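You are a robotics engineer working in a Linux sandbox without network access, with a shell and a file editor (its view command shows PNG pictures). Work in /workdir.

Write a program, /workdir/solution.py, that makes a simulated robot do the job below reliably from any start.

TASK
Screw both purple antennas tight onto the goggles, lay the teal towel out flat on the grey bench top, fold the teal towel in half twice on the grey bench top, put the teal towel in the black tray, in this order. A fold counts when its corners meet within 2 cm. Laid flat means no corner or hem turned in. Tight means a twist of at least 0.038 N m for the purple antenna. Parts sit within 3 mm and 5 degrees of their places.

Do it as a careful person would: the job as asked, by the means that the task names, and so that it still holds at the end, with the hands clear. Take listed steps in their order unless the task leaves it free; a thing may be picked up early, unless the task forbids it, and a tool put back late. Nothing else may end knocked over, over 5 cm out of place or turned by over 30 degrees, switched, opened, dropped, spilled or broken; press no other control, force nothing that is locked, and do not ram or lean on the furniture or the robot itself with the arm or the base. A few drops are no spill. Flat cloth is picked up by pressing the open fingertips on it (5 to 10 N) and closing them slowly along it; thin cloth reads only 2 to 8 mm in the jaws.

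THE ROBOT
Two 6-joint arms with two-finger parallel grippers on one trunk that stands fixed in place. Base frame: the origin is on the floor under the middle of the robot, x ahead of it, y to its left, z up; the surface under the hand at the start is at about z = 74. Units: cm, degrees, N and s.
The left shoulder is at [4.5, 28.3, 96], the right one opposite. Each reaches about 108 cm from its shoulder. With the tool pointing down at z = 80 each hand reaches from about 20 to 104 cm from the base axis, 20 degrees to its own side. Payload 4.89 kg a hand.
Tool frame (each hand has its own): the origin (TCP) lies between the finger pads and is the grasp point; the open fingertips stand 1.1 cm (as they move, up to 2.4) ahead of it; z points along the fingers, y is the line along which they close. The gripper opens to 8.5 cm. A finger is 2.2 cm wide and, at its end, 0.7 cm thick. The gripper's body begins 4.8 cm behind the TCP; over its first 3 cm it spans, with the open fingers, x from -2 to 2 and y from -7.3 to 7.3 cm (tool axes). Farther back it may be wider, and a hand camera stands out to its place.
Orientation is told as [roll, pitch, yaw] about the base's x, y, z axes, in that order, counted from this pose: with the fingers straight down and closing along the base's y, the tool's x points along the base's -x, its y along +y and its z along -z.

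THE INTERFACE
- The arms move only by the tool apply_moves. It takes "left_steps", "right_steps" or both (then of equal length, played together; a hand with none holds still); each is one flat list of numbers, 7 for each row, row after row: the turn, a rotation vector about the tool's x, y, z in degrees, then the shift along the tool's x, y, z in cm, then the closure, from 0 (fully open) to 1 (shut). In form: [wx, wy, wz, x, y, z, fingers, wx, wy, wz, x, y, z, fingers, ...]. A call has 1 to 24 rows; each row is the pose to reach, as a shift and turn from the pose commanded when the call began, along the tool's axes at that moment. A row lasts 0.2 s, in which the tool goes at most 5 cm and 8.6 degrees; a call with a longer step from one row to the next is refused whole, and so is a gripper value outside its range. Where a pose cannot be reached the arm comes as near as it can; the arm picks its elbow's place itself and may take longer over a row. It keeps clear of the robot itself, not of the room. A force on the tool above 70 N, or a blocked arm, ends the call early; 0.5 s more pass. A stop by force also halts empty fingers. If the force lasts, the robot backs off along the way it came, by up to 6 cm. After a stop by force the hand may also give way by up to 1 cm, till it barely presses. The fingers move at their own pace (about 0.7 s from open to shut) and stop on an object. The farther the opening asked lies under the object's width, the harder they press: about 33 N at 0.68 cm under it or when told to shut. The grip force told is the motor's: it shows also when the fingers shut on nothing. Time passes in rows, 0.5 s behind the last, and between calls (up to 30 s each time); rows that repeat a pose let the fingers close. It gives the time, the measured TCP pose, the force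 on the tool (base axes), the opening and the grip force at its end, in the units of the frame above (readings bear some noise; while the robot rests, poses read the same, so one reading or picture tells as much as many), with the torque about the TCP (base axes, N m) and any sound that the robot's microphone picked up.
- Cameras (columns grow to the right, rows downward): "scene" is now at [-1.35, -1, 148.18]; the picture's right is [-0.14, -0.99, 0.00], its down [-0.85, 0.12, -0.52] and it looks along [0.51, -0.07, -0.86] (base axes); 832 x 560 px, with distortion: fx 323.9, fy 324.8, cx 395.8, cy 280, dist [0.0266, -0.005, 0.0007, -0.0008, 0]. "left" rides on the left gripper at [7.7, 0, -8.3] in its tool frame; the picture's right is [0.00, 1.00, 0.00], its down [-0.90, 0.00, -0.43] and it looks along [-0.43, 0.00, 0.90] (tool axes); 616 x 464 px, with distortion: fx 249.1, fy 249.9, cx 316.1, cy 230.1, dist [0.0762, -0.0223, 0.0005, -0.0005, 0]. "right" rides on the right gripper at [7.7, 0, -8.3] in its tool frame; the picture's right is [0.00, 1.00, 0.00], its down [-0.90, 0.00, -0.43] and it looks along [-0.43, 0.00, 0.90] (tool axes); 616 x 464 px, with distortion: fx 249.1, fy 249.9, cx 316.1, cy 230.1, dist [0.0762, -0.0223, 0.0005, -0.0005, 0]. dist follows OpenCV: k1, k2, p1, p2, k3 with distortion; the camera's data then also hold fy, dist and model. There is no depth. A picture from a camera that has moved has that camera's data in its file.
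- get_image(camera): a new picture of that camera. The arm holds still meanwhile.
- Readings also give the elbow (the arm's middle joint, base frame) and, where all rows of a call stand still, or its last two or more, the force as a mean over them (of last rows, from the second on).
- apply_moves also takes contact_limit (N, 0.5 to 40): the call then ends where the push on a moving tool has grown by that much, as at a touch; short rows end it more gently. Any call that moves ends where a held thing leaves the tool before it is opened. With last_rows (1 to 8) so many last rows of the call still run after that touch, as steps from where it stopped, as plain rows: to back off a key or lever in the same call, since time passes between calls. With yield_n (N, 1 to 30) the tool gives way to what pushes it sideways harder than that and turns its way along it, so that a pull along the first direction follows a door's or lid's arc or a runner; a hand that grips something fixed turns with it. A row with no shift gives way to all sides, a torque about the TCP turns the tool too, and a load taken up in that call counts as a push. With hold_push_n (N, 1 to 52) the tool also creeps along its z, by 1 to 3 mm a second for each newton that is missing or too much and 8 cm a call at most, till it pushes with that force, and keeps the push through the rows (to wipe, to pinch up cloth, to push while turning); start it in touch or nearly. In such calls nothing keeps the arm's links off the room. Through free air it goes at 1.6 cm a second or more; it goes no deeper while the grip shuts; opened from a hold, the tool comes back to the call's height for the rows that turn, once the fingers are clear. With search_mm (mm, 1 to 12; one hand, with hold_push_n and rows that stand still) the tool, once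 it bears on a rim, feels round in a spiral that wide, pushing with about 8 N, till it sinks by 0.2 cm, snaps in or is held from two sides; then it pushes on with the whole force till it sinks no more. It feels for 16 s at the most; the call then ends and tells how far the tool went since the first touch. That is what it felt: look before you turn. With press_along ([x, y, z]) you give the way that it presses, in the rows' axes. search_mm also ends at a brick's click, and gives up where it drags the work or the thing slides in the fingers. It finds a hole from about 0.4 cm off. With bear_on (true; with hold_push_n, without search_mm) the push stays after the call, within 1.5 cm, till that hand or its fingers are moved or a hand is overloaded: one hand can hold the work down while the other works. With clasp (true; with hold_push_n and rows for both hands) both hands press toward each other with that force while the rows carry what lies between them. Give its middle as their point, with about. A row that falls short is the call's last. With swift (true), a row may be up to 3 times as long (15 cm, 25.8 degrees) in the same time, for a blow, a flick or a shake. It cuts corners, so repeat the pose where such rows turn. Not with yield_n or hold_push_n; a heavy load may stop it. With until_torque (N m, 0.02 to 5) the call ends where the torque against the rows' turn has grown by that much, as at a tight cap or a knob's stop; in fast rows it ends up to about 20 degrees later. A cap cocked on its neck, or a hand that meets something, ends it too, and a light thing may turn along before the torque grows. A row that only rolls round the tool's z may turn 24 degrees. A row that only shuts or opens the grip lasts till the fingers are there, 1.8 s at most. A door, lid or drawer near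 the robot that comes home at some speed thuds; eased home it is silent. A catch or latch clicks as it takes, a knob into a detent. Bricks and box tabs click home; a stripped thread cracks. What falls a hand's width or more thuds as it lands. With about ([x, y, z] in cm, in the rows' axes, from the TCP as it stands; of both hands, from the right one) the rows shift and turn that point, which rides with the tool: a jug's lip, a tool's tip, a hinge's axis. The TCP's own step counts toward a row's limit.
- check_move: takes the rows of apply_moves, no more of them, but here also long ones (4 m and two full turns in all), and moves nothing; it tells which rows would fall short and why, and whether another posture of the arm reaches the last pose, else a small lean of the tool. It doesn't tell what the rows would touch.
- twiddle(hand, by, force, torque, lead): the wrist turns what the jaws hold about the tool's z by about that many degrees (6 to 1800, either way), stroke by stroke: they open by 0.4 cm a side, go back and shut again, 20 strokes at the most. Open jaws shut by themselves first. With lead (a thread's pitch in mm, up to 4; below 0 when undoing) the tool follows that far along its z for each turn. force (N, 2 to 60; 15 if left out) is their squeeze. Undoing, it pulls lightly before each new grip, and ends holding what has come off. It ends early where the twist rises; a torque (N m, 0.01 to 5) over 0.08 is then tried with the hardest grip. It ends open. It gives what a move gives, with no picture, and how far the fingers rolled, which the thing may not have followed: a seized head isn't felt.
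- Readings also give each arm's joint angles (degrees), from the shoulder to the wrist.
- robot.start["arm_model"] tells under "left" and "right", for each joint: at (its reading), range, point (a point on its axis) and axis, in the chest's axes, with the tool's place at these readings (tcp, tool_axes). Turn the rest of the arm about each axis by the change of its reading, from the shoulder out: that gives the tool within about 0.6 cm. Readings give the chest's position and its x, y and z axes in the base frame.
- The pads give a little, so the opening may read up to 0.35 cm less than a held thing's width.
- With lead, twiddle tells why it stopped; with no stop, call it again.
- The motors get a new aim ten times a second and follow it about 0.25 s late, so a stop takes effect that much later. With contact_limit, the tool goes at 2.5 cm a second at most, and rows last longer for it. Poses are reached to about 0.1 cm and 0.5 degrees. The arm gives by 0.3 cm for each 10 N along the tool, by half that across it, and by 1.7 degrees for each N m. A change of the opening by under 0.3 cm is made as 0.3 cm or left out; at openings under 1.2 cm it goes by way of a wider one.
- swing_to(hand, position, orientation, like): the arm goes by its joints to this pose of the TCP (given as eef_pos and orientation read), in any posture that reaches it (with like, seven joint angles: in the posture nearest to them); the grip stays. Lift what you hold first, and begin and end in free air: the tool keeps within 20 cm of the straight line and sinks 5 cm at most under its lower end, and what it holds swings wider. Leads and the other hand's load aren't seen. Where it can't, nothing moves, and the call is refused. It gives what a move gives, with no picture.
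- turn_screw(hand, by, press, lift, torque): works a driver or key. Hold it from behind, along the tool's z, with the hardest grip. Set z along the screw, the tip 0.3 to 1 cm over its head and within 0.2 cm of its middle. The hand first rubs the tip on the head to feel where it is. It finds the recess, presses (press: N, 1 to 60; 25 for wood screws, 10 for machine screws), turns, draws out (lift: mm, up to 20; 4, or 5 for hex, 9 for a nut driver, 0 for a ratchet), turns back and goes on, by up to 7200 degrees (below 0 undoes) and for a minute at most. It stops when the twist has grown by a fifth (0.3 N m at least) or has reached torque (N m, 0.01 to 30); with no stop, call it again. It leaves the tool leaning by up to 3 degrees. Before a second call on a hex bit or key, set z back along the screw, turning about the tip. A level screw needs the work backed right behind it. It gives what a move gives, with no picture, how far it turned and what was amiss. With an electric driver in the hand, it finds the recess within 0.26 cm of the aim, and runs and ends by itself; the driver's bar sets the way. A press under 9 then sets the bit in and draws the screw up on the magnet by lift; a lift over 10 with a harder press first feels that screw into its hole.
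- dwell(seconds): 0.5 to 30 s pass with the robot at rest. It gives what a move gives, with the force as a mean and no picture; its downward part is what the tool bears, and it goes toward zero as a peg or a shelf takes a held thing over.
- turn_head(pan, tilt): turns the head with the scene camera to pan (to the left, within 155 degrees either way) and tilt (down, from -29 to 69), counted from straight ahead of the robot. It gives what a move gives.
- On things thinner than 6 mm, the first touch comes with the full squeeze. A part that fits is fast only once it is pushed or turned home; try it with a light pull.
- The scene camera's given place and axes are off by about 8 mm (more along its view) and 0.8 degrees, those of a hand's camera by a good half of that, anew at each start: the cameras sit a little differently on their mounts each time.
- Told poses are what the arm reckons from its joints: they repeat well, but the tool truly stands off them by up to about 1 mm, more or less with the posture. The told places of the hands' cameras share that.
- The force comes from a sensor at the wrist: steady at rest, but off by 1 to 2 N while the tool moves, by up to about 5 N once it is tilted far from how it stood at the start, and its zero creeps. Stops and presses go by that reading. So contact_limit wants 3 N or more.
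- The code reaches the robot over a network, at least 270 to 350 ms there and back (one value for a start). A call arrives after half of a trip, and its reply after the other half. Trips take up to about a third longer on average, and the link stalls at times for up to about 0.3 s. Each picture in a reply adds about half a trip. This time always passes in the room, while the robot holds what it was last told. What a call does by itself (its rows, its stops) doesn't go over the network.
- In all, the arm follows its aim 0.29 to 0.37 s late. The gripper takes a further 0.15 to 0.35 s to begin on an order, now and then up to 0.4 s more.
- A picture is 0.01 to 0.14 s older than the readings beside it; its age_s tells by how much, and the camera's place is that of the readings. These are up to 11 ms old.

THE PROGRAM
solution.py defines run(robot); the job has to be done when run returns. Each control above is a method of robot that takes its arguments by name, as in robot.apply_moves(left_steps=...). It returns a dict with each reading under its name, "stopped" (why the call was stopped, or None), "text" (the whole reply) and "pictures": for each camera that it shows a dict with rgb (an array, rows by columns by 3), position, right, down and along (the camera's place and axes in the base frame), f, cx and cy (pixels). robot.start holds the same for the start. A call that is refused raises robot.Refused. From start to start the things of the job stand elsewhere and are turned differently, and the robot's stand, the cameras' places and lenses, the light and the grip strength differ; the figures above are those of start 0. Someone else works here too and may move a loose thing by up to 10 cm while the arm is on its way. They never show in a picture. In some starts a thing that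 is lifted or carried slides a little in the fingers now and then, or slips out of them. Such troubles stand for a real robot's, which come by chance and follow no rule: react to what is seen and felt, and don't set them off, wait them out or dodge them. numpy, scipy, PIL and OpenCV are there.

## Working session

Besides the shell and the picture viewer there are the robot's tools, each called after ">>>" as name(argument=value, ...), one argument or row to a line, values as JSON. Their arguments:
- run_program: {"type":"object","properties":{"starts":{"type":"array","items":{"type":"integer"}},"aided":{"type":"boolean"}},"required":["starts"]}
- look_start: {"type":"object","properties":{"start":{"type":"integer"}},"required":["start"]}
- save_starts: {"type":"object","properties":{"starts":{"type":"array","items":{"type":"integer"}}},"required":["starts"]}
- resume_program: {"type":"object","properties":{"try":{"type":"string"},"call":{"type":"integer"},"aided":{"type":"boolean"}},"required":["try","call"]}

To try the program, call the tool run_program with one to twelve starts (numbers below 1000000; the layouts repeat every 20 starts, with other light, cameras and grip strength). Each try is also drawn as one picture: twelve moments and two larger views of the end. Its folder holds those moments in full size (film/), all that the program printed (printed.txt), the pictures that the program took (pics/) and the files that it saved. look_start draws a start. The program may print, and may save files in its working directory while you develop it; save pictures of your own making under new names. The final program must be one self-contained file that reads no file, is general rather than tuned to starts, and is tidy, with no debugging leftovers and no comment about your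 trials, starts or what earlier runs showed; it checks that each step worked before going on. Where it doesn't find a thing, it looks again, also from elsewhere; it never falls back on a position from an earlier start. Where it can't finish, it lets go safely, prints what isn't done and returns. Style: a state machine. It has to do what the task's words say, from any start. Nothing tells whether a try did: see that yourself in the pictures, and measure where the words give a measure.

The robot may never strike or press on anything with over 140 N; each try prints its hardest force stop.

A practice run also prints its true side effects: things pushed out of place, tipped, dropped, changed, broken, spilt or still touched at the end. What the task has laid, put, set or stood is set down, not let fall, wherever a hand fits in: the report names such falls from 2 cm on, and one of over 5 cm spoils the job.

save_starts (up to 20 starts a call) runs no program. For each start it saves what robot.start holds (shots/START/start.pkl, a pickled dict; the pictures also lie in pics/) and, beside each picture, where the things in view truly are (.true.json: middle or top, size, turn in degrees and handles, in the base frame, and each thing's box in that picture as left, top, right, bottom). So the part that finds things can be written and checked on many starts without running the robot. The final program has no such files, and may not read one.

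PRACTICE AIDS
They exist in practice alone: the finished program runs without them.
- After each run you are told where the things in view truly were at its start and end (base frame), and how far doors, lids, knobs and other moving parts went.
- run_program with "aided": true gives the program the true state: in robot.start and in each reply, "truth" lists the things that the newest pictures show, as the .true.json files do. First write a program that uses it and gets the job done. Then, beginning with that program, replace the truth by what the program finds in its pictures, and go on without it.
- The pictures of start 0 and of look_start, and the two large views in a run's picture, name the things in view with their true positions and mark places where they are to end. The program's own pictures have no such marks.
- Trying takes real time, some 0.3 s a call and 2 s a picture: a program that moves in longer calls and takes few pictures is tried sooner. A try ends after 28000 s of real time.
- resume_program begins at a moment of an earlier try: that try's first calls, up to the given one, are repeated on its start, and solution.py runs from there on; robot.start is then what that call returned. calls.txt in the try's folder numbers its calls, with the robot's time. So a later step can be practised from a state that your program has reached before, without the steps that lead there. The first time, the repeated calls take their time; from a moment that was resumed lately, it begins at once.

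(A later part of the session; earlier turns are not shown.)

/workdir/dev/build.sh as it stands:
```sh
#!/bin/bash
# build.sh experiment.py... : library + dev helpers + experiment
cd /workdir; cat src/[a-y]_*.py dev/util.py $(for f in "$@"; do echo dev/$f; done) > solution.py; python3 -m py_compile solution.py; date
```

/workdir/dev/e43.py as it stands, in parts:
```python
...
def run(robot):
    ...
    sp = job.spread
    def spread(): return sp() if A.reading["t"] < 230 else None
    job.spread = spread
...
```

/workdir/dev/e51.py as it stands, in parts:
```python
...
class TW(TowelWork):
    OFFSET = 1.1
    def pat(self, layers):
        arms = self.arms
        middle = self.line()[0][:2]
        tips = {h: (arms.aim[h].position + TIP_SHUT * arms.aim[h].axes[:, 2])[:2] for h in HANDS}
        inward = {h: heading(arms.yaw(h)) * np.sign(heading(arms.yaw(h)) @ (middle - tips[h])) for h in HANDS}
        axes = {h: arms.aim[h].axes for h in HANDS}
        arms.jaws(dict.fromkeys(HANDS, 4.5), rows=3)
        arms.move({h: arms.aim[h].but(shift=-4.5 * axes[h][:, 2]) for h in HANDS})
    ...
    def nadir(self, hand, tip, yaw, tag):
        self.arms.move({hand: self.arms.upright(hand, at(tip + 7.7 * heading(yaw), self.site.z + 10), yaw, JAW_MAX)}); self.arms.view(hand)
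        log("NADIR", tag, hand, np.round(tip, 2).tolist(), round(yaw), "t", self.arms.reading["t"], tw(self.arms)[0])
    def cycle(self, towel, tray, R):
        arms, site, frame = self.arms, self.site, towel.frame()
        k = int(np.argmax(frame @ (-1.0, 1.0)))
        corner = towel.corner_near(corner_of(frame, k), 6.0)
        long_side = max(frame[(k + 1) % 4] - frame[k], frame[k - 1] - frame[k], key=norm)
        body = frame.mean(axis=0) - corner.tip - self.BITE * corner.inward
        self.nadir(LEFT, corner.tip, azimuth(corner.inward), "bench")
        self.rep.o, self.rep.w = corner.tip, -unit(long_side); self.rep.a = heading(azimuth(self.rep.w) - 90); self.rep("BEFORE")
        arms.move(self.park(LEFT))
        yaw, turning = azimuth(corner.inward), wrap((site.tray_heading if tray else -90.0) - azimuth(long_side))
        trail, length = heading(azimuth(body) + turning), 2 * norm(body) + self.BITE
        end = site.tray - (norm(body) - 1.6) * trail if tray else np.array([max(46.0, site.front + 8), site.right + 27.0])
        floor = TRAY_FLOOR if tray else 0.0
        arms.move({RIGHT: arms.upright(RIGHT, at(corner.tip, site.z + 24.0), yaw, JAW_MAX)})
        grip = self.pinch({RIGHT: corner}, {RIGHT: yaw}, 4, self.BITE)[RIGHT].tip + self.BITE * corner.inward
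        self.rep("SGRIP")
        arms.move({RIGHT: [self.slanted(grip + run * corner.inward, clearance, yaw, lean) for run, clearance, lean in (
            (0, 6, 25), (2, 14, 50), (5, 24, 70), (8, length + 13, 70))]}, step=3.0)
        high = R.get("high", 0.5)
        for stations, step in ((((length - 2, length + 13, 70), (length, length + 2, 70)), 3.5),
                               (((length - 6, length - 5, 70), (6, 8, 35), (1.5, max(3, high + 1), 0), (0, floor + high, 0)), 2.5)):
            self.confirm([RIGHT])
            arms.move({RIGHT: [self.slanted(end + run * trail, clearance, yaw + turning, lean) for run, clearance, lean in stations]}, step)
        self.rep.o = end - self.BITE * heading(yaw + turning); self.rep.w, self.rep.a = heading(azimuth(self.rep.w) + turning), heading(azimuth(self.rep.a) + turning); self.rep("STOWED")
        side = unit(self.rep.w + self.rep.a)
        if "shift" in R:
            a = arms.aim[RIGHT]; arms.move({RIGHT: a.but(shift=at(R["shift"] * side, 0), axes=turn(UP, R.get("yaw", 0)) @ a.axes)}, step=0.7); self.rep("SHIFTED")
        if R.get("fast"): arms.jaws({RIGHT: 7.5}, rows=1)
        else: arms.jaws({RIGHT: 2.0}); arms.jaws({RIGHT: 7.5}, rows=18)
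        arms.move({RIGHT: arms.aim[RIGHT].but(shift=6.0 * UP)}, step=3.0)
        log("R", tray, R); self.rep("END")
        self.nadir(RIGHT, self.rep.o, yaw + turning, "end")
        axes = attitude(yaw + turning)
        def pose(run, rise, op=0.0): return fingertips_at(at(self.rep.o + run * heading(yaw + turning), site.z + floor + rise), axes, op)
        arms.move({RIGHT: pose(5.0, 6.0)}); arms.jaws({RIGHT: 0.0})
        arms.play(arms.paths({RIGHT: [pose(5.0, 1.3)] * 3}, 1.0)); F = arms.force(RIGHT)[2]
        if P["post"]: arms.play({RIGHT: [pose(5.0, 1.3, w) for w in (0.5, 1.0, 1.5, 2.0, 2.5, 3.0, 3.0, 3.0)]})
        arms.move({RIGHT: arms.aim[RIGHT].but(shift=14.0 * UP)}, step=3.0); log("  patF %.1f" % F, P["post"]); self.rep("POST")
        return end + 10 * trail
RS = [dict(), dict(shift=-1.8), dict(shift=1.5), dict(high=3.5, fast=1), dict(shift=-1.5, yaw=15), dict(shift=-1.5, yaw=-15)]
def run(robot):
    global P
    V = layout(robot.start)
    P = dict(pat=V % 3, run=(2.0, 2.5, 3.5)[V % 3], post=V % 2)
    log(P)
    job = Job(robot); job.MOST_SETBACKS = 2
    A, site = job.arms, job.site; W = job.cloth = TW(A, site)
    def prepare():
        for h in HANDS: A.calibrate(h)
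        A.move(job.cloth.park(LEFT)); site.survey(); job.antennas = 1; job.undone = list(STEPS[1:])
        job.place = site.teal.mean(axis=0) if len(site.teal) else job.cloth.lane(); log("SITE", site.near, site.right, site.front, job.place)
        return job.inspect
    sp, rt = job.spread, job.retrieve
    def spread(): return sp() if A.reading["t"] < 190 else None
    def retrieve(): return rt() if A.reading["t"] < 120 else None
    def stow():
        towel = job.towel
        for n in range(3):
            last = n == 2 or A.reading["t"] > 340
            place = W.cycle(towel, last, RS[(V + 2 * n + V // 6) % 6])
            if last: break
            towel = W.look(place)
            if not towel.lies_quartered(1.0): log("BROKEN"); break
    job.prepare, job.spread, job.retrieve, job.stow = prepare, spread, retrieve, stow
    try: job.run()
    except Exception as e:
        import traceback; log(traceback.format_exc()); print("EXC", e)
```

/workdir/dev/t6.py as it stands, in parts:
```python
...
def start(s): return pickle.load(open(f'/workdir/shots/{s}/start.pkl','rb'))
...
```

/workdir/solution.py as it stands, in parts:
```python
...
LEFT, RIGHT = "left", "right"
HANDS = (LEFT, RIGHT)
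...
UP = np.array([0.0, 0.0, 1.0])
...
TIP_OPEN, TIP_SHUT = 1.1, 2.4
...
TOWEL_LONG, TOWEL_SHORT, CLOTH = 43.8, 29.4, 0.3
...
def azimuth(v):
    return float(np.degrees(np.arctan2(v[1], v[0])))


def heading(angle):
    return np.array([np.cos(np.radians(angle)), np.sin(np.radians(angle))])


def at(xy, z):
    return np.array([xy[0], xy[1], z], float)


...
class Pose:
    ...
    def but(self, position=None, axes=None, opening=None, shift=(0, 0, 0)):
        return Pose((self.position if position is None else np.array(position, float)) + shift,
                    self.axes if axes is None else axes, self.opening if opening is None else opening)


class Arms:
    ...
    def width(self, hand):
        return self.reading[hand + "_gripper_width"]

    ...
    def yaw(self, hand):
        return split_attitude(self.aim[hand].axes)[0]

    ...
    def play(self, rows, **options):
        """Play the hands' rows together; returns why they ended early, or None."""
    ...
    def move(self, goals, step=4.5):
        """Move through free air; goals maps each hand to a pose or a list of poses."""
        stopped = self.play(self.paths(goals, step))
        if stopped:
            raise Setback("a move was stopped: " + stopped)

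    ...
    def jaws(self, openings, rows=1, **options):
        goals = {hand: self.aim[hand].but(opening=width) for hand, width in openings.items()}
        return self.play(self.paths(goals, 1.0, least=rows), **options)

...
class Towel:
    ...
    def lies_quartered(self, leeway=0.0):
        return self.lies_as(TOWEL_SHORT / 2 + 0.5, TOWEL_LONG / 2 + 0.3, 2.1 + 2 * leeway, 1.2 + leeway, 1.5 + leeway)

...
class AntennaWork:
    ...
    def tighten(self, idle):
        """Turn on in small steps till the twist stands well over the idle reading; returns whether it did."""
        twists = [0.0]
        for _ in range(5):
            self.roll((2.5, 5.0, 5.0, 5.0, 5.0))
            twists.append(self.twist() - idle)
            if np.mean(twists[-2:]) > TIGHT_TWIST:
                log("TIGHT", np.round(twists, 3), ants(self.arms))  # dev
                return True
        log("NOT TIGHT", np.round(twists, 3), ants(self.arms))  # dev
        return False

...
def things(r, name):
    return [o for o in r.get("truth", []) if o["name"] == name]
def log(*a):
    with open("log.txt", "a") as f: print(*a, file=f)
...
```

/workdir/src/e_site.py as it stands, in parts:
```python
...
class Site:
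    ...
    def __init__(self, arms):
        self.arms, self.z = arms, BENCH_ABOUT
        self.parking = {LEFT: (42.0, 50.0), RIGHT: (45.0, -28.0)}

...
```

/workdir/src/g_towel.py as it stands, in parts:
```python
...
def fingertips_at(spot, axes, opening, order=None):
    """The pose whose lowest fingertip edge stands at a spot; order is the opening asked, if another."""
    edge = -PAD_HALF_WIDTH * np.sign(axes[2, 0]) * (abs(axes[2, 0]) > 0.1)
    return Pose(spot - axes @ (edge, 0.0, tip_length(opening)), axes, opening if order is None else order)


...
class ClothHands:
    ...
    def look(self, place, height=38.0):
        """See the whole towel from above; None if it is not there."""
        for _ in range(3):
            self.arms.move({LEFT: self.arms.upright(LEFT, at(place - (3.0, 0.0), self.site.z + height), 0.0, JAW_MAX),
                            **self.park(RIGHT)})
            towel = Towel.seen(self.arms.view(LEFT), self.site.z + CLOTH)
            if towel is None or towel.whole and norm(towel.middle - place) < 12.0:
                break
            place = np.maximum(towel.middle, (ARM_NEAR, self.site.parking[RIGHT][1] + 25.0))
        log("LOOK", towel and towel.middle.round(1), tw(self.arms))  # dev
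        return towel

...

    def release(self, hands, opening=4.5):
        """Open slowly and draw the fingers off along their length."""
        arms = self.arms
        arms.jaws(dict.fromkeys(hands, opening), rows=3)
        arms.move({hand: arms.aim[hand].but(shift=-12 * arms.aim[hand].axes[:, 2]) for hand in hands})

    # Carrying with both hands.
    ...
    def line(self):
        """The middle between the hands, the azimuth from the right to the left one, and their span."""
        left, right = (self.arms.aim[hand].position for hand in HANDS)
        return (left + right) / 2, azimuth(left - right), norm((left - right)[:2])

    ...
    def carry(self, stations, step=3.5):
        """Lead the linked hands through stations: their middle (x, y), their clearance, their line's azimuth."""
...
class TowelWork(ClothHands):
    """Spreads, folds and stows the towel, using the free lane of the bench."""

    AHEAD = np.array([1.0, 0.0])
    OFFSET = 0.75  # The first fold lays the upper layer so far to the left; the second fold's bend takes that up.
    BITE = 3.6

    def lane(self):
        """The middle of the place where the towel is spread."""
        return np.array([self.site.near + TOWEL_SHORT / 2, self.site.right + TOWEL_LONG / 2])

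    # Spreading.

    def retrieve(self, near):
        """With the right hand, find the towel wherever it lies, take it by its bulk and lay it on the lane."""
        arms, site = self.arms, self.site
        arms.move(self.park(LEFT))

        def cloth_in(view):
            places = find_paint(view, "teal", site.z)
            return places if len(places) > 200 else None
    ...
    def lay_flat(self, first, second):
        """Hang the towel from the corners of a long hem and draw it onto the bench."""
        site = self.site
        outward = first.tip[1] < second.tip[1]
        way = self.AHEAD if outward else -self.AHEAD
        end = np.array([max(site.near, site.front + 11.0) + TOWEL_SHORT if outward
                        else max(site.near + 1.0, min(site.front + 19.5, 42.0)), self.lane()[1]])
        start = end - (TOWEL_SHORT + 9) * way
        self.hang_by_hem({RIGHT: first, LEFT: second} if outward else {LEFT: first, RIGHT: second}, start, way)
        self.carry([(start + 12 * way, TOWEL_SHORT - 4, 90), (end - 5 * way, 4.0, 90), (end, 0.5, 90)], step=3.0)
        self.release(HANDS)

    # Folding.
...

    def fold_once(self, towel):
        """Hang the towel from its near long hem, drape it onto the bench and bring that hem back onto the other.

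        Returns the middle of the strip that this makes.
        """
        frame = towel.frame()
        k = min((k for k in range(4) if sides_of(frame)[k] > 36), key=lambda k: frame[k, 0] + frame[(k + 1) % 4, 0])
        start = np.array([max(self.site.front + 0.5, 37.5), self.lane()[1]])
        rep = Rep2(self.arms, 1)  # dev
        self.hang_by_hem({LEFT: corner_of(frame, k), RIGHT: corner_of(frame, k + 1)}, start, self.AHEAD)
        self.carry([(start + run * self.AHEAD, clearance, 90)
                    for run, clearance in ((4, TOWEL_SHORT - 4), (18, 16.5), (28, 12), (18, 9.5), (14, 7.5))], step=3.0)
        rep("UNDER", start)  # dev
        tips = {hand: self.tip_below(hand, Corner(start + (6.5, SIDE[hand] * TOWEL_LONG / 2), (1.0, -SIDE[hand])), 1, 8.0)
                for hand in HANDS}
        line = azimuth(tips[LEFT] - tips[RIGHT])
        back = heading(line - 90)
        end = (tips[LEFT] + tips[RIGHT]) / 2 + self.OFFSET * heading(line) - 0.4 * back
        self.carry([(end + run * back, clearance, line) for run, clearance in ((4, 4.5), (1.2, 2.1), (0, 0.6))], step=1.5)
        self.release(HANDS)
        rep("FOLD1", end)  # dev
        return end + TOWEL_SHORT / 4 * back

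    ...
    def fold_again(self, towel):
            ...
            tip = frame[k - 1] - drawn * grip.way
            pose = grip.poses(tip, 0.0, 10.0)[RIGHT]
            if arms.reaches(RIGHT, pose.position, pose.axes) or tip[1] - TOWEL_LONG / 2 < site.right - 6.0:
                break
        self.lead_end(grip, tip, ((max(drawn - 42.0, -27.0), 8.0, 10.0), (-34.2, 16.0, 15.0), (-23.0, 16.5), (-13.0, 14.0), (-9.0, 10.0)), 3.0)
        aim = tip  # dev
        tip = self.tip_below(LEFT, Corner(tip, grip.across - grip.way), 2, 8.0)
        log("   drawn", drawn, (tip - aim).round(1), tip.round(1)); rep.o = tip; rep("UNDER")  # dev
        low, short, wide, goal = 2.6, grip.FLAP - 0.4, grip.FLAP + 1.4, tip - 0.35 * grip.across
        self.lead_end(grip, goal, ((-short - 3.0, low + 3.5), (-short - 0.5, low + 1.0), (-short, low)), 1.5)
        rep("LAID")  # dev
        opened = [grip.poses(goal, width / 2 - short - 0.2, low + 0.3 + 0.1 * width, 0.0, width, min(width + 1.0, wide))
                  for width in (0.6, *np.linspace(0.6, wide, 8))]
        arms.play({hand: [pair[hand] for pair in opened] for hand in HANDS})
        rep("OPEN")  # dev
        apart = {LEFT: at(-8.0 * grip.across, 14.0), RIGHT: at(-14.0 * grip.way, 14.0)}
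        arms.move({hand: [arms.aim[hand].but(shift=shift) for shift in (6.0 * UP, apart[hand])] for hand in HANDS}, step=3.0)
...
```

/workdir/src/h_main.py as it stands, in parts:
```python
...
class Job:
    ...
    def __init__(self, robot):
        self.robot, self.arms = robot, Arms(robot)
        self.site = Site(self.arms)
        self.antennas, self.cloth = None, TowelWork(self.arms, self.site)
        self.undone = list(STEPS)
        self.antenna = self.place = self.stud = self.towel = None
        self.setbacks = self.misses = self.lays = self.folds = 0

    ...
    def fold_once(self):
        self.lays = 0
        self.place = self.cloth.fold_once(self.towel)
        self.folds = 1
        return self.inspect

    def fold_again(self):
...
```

View /workdir/v/a.png

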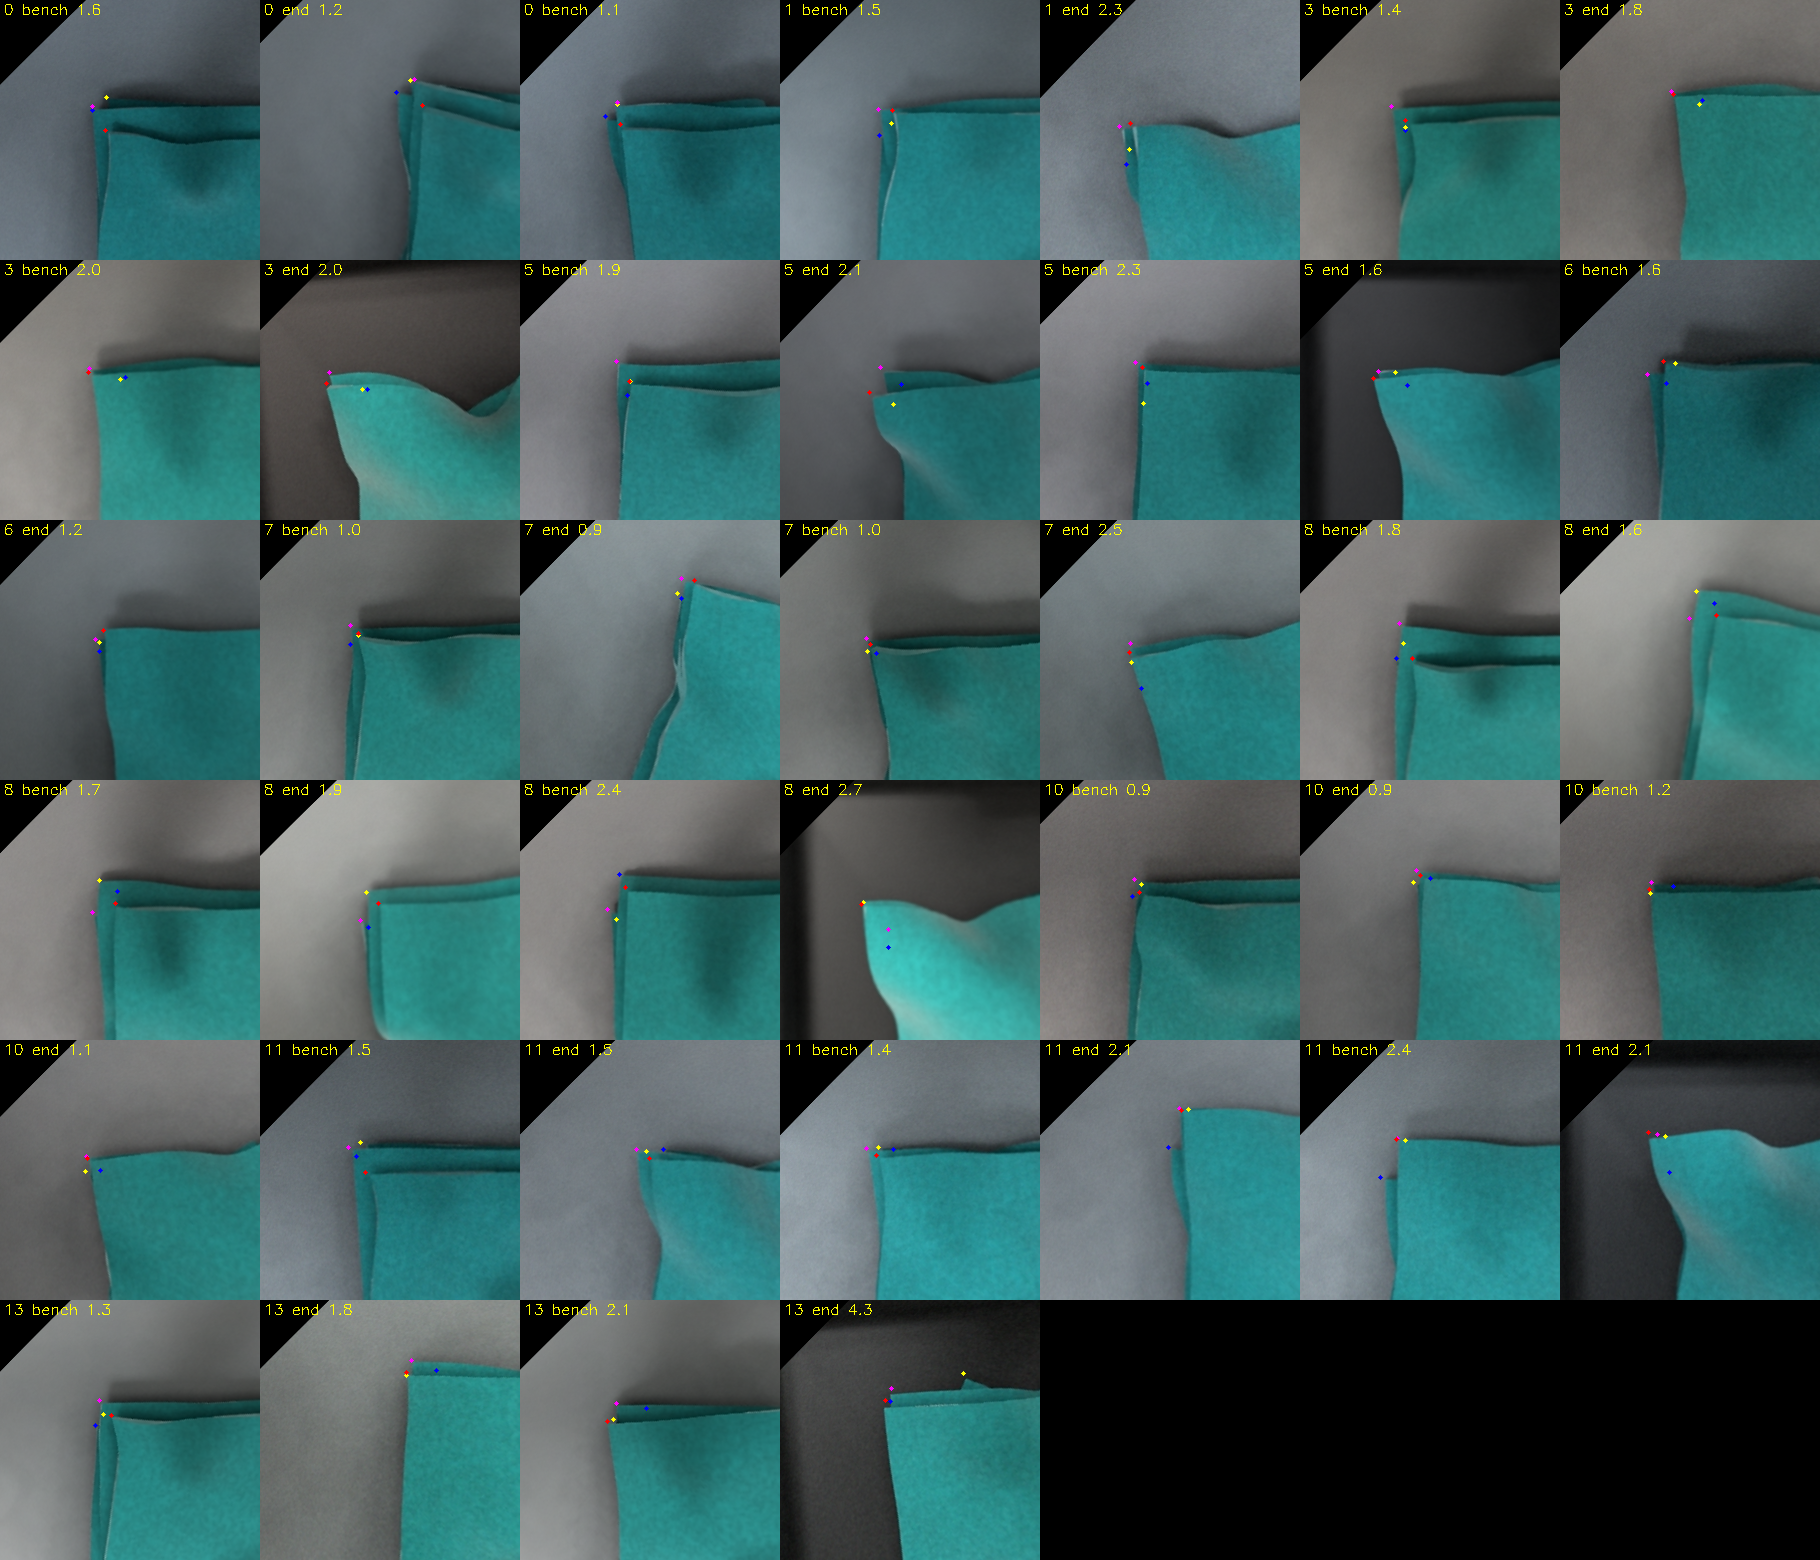

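```bash
cd /workdir; python3 - <<'E'
p='src/g_towel.py'; s=open(p).read()
s=s.replace('''    def release(self, hands, opening=4.5):
        """Open slowly and draw the fingers off along their length."""
        arms = self.arms
        arms.jaws(dict.fromkeys(hands, opening), rows=3)
        arms.move({hand: arms.aim[hand].but(shift=-12 * arms.aim[hand].axes[:, 2]) for hand in hands})
''','''    def release(self, hands, opening=4.5, rise=12.0):
        """Open slowly and draw the fingers off along their length."""
        arms = self.arms
        arms.jaws(dict.fromkeys(hands, opening), rows=3)
        arms.move({hand: arms.aim[hand].but(shift=-rise * arms.aim[hand].axes[:, 2]) for hand in hands})

    def pat(self, spots, spreading):
        """Press a ridge flat with the shut fingertips at these spots, and spread it by opening them so far."""
        arms = self.arms
        axes = {hand: arms.aim[hand].axes for hand in spots}
        arms.move({hand: fingertips_at(spots[hand] + 4.5 * UP, axes[hand], 0.0) for hand in spots})
        arms.jaws(dict.fromkeys(spots, 0.0))
        strokes = [(rise, 0.0) for rise in (3.0, 2.0, 1.0, 0.4, 0.0, 0.0)] + [(0.0, share * spreading) for share in (0.25, 0.5, 0.75, 1, 1, 1)]
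        arms.play({hand: [fingertips_at(spots[hand] + rise * UP, axes[hand], width) for rise, width in strokes] for hand in spots})
        arms.move({hand: [arms.aim[hand].but(shift=rise * UP) for rise in (2.0, 12.0)] for hand in spots})

    def release_hem(self, layers):
        """Let go of a hem's two corners and smooth out what the pinch has left in them."""
        middle, spots = self.line()[0][:2], {}
        for hand in HANDS:
            aim, diagonal = self.arms.aim[hand], heading(self.arms.yaw(hand))
            tip = (aim.position + TIP_SHUT * aim.axes[:, 2])[:2]
            spots[hand] = at(tip + 2.5 * np.sign(diagonal @ (middle - tip)) * diagonal, self.site.z + 0.25 * layers)
        self.release(HANDS, rise=4.5)
        self.pat(spots, 2.5)
''')
s=s.replace('''(end - 5 * way, 4.0, 90), (end, 0.5, 90)], step=3.0)
        self.release(HANDS)
''','''(end - 5 * way, 4.0, 90), (end, 0.5, 90)], step=3.0)
        self.release_hem(1)
''')
s=s.replace('''        self.carry([(start + 12 * way, TOWEL_SHORT - 4, 90), (end - 5 * way, 4.0, 90), (end, 0.5, 90)], step=3.0)
        self.release_hem(1)
''','''        self.draw_flat(start, way)

    def draw_flat(self, start, way):
        """From where it hangs, draw the towel onto the bench behind its held hem."""
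        self.carry([(start + run * way, clearance, 90) for run, clearance in (
            (12, TOWEL_SHORT - 4), (TOWEL_SHORT + 4, 4.0), (TOWEL_SHORT + 9, 0.5))], step=3.0)
        self.release_hem(1)
''')
s=s.replace('''    def fold_once(self, towel):
        """Hang the towel from its near long hem, drape it onto the bench and bring that hem back onto the other.

        Returns the middle of the strip that this makes.
        """''','''    def fold_once(self, towel, choosy):
        """Hang the towel from its near long hem, drape it onto the bench and bring that hem back onto the other.

        Returns the middle of the strip that this makes. If choosy and a corner is bunched up in the jaws,
        it lays the towel flat again instead and returns None.
        """''')
s=s.replace('''start, self.AHEAD)
        self.carry([(start + run * self.AHEAD, clearance, 90)
''','''start, self.AHEAD)
        if choosy and self.span < TOWEL_LONG - 1.8:
            start[0] = self.far_hem() - TOWEL_SHORT - 9
            self.carry([(start, TOWEL_SHORT + 2, 90)])
            self.draw_flat(start, self.AHEAD)
            return None
        self.carry([(start + run * self.AHEAD, clearance, 90)
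''')
s=s.replace('''        end = np.array([max(site.near, site.front + 11.0) + TOWEL_SHORT if outward
                        else max(site.near + 1.0, min(site.front + 19.5, 42.0)), self.lane()[1]])
''','''        end = np.array([self.far_hem() if outward else max(site.near + 1.0, min(site.front + 19.5, 42.0)), self.lane()[1]])
''')
s=s.replace('''    # Spreading.
''','''    def far_hem(self):
        """How far out the held hem ends when the towel is drawn away from the robot."""
        return max(self.site.near, self.site.front + 11.0) + TOWEL_SHORT

    # Spreading.
''')
s=s.replace('''        self.carry([(end + run * back, clearance, line) for run, clearance in ((4, 4.5), (1.2, 2.1), (0, 0.6))], step=1.5)
        self.release(HANDS)
''','''        self.carry([(end + run * back, clearance, line + 0.7) for run, clearance in ((4, 4.5), (1.2, 2.1), (0, 0.6))], step=1.5)
        self.release_hem(2)
''')
s=s.replace("OFFSET = 0.75 ","OFFSET = 0.9 ").replace("grip.FLAP - 0.4, grip.FLAP + 1.4, tip - 0.35","grip.FLAP - 0.15, grip.FLAP + 1.4, tip - 0.35")
open(p,'w').write(s)
p='src/e_site.py'; s=open(p).read()
s=s.replace("LEFT: (42.0, 50.0)","LEFT: (40.0, 60.0)")
open(p,'w').write(s)
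p='src/h_main.py'; s=open(p).read()
s=s.replace('''        self.lays = 0
        self.place = self.cloth.fold_once(self.towel)
        self.folds = 1
        return self.inspect
''','''        strip = self.cloth.fold_once(self.towel, choosy=self.bunches < 2)
        if strip is None:
            self.place, self.bunches = self.cloth.lane(), self.bunches + 1
        else:
            self.place, self.folds, self.lays, self.bunches = strip, 1, 0, 0
        return self.inspect
''').replace("self.setbacks = self.misses = self.lays = self.folds = 0","self.setbacks = self.misses = self.lays = self.bunches = self.folds = 0")
open(p,'w').write(s)
s=open('dev/e51.py').read()
a,b=s.index("    OFFSET = 1.1"),s.index("    def cycle")
s=s[:a]+s[b:]
s=s.replace('        self.nadir(LEFT, corner.tip, azimuth(corner.inward), "bench")\n','')
s=s.replace("site.right + 27.0])","min(site.right + 27.0, 26.0)])")
a,b=s.index('        if "shift" in R:'),s.index("        return end + 10 * trail")
s=s[:a]+'''        def tr(): return [(o["centre"][:2], o["yaw"]) for o in things(arms.reading, "black tray")][:1] if tray else ""
        log("  tray", tr())
        if "shift" in R:
            a = arms.aim[RIGHT]; arms.move({RIGHT: a.but(shift=at(R["shift"] * side, 0))}, step=0.7)
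        a, w0 = arms.aim[RIGHT], arms.width(RIGHT)
        ws = [w0 + 0.5] * 2 + list(np.linspace(w0 + 0.8, 7.0, 18)) + [7.0] * 2
        lag = [w0] * 3 + ws[:-3]
        arms.play({RIGHT: [a.but(shift=at(R["side"] * (l - w0) / 2 * side, 0), opening=w) for w, l in zip(ws, lag)]})
        arms.move({RIGHT: arms.aim[RIGHT].but(shift=5.0 * UP)}, step=3.0)
        log("R", tray, R, tr()); self.rep("END")
        self.pat({RIGHT: at(self.rep.o + 5.0 * heading(yaw + turning) + 1.3 * side, site.z + floor + 1.3)}, 0.0)
        self.rep("POST"); log("  tray", tr())
'''+s[b:]
s=s.replace(s[s.index("RS = ["):s.index("def run(")],"RS = [dict(side=0, high=1.6), dict(side=1, high=0.5), dict(side=1, high=1.6), dict(side=1, high=1.0, shift=-1.2)]\n")
s=s.replace("P = dict(pat=V % 3, run=(2.0, 2.5, 3.5)[V % 3], post=V % 2)","P = {}; V = [0, 1, 2, 3, 4, 5, 6, 7, 8, 9, 10, 11, 13, 14, 15, 16, 17, 18, 19, 12].index(V)")
s=s.replace("range(3):\n            last = n == 2 or A.reading[\"t\"] > 340","range(5):\n            last = n == 4 or A.reading[\"t\"] > 375").replace("RS[(V + 2 * n + V // 6) % 6]","RS[(V + n) % 4]").replace("lies_quartered(1.0)","lies_quartered(2.0)")
s=s.replace('sp() if A.reading["t"] < 190','sp() if A.reading["t"] < 230')
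open('dev/e52.py','w').write(s)
E
dev/build.sh e52.py; sed -n '/^class TW/,$p' solution.py | head -60
```

```text
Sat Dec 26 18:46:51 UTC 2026
class TW(TowelWork):
    def cycle(self, towel, tray, R):
        arms, site, frame = self.arms, self.site, towel.frame()
        k = int(np.argmax(frame @ (-1.0, 1.0)))
        corner = towel.corner_near(corner_of(frame, k), 6.0)
        long_side = max(frame[(k + 1) % 4] - frame[k], frame[k - 1] - frame[k], key=norm)
        body = frame.mean(axis=0) - corner.tip - self.BITE * corner.inward
        self.rep.o, self.rep.w = corner.tip, -unit(long_side); self.rep.a = heading(azimuth(self.rep.w) - 90); self.rep("BEFORE")
        arms.move(self.park(LEFT))
        yaw, turning = azimuth(corner.inward), wrap((site.tray_heading if tray else -90.0) - azimuth(long_side))
        trail, length = heading(azimuth(body) + turning), 2 * norm(body) + self.BITE
        end = site.tray - (norm(body) - 1.6) * trail if tray else np.array([max(46.0, site.front + 8), min(site.right + 27.0, 26.0)])
        floor = TRAY_FLOOR if tray else 0.0
        arms.move({RIGHT: arms.upright(RIGHT, at(corner.tip, site.z + 24.0), yaw, JAW_MAX)})
        grip = self.pinch({RIGHT: corner}, {RIGHT: yaw}, 4, self.BITE)[RIGHT].tip + self.BITE * corner.inward
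        self.rep("SGRIP")
        arms.move({RIGHT: [self.slanted(grip + run * corner.inward, clearance, yaw, lean) for run, clearance, lean in (
            (0, 6, 25), (2, 14, 50), (5, 24, 70), (8, length + 13, 70))]}, step=3.0)
        high = R.get("high", 0.5)
        for stations, step in ((((length - 2, length + 13, 70), (length, length + 2, 70)), 3.5),
                               (((length - 6, length - 5, 70), (6, 8, 35), (1.5, max(3, high + 1), 0), (0, floor + high, 0)), 2.5)):
            self.confirm([RIGHT])
            arms.move({RIGHT: [self.slanted(end + run * trail, clearance, yaw + turning, lean) for run, clearance, lean in stations]}, step)
        self.rep.o = end - self.BITE * heading(yaw + turning); self.rep.w, self.rep.a = heading(azimuth(self.rep.w) + turning), heading(azimuth(self.rep.a) + turning); self.rep("STOWED")
        side = unit(self.rep.w + self.rep.a)
        def tr(): return [(o["centre"][:2], o["yaw"]) for o in things(arms.reading, "black tray")][:1] if tray else ""
        log("  tray", tr())
        if "shift" in R:
            a = arms.aim[RIGHT]; arms.move({RIGHT: a.but(shift=at(R["shift"] * side, 0))}, step=0.7)
        a, w0 = arms.aim[RIGHT], arms.width(RIGHT)
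        ws = [w0 + 0.5] * 2 + list(np.linspace(w0 + 0.8, 7.0, 18)) + [7.0] * 2
        lag = [w0] * 3 + ws[:-3]
        arms.play({RIGHT: [a.but(shift=at(R["side"] * (l - w0) / 2 * side, 0), opening=w) for w, l in zip(ws, lag)]})
        arms.move({RIGHT: arms.aim[RIGHT].but(shift=5.0 * UP)}, step=3.0)
        log("R", tray, R, tr()); self.rep("END")
        self.pat({RIGHT: at(self.rep.o + 5.0 * heading(yaw + turning) + 1.3 * side, site.z + floor + 1.3)}, 0.0)
        self.rep("POST"); log("  tray", tr())
        return end + 10 * trail
RS = [dict(side=0, high=1.6), dict(side=1, high=0.5), dict(side=1, high=1.6), dict(side=1, high=1.0, shift=-1.2)]
def run(robot):
    global P
    V = layout(robot.start)
    P = {}; V = [0, 1, 2, 3, 4, 5, 6, 7, 8, 9, 10, 11, 13, 14, 15, 16, 17, 18, 19, 12].index(V)
    log(P)
    job = Job(robot); job.MOST_SETBACKS = 2
    A, site = job.arms, job.site; W = job.cloth = TW(A, site)
    def prepare():
        for h in HANDS: A.calibrate(h)
        A.move(job.cloth.park(LEFT)); site.survey(); job.antennas = 1; job.undone = list(STEPS[1:])
        job.place = site.teal.mean(axis=0) if len(site.teal) else job.cloth.lane(); log("SITE", site.near, site.right, site.front, job.place)
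        return job.inspect
    sp, rt = job.spread, job.retrieve
    def spread(): return sp() if A.reading["t"] < 230 else None
    def retrieve(): return rt() if A.reading["t"] < 120 else None
    def stow():
        towel = job.towel
        for n in range(5):
            last = n == 4 or A.reading["t"] > 375
            place = W.cycle(towel, last, RS[(V + n) % 4])
            if last: break
```

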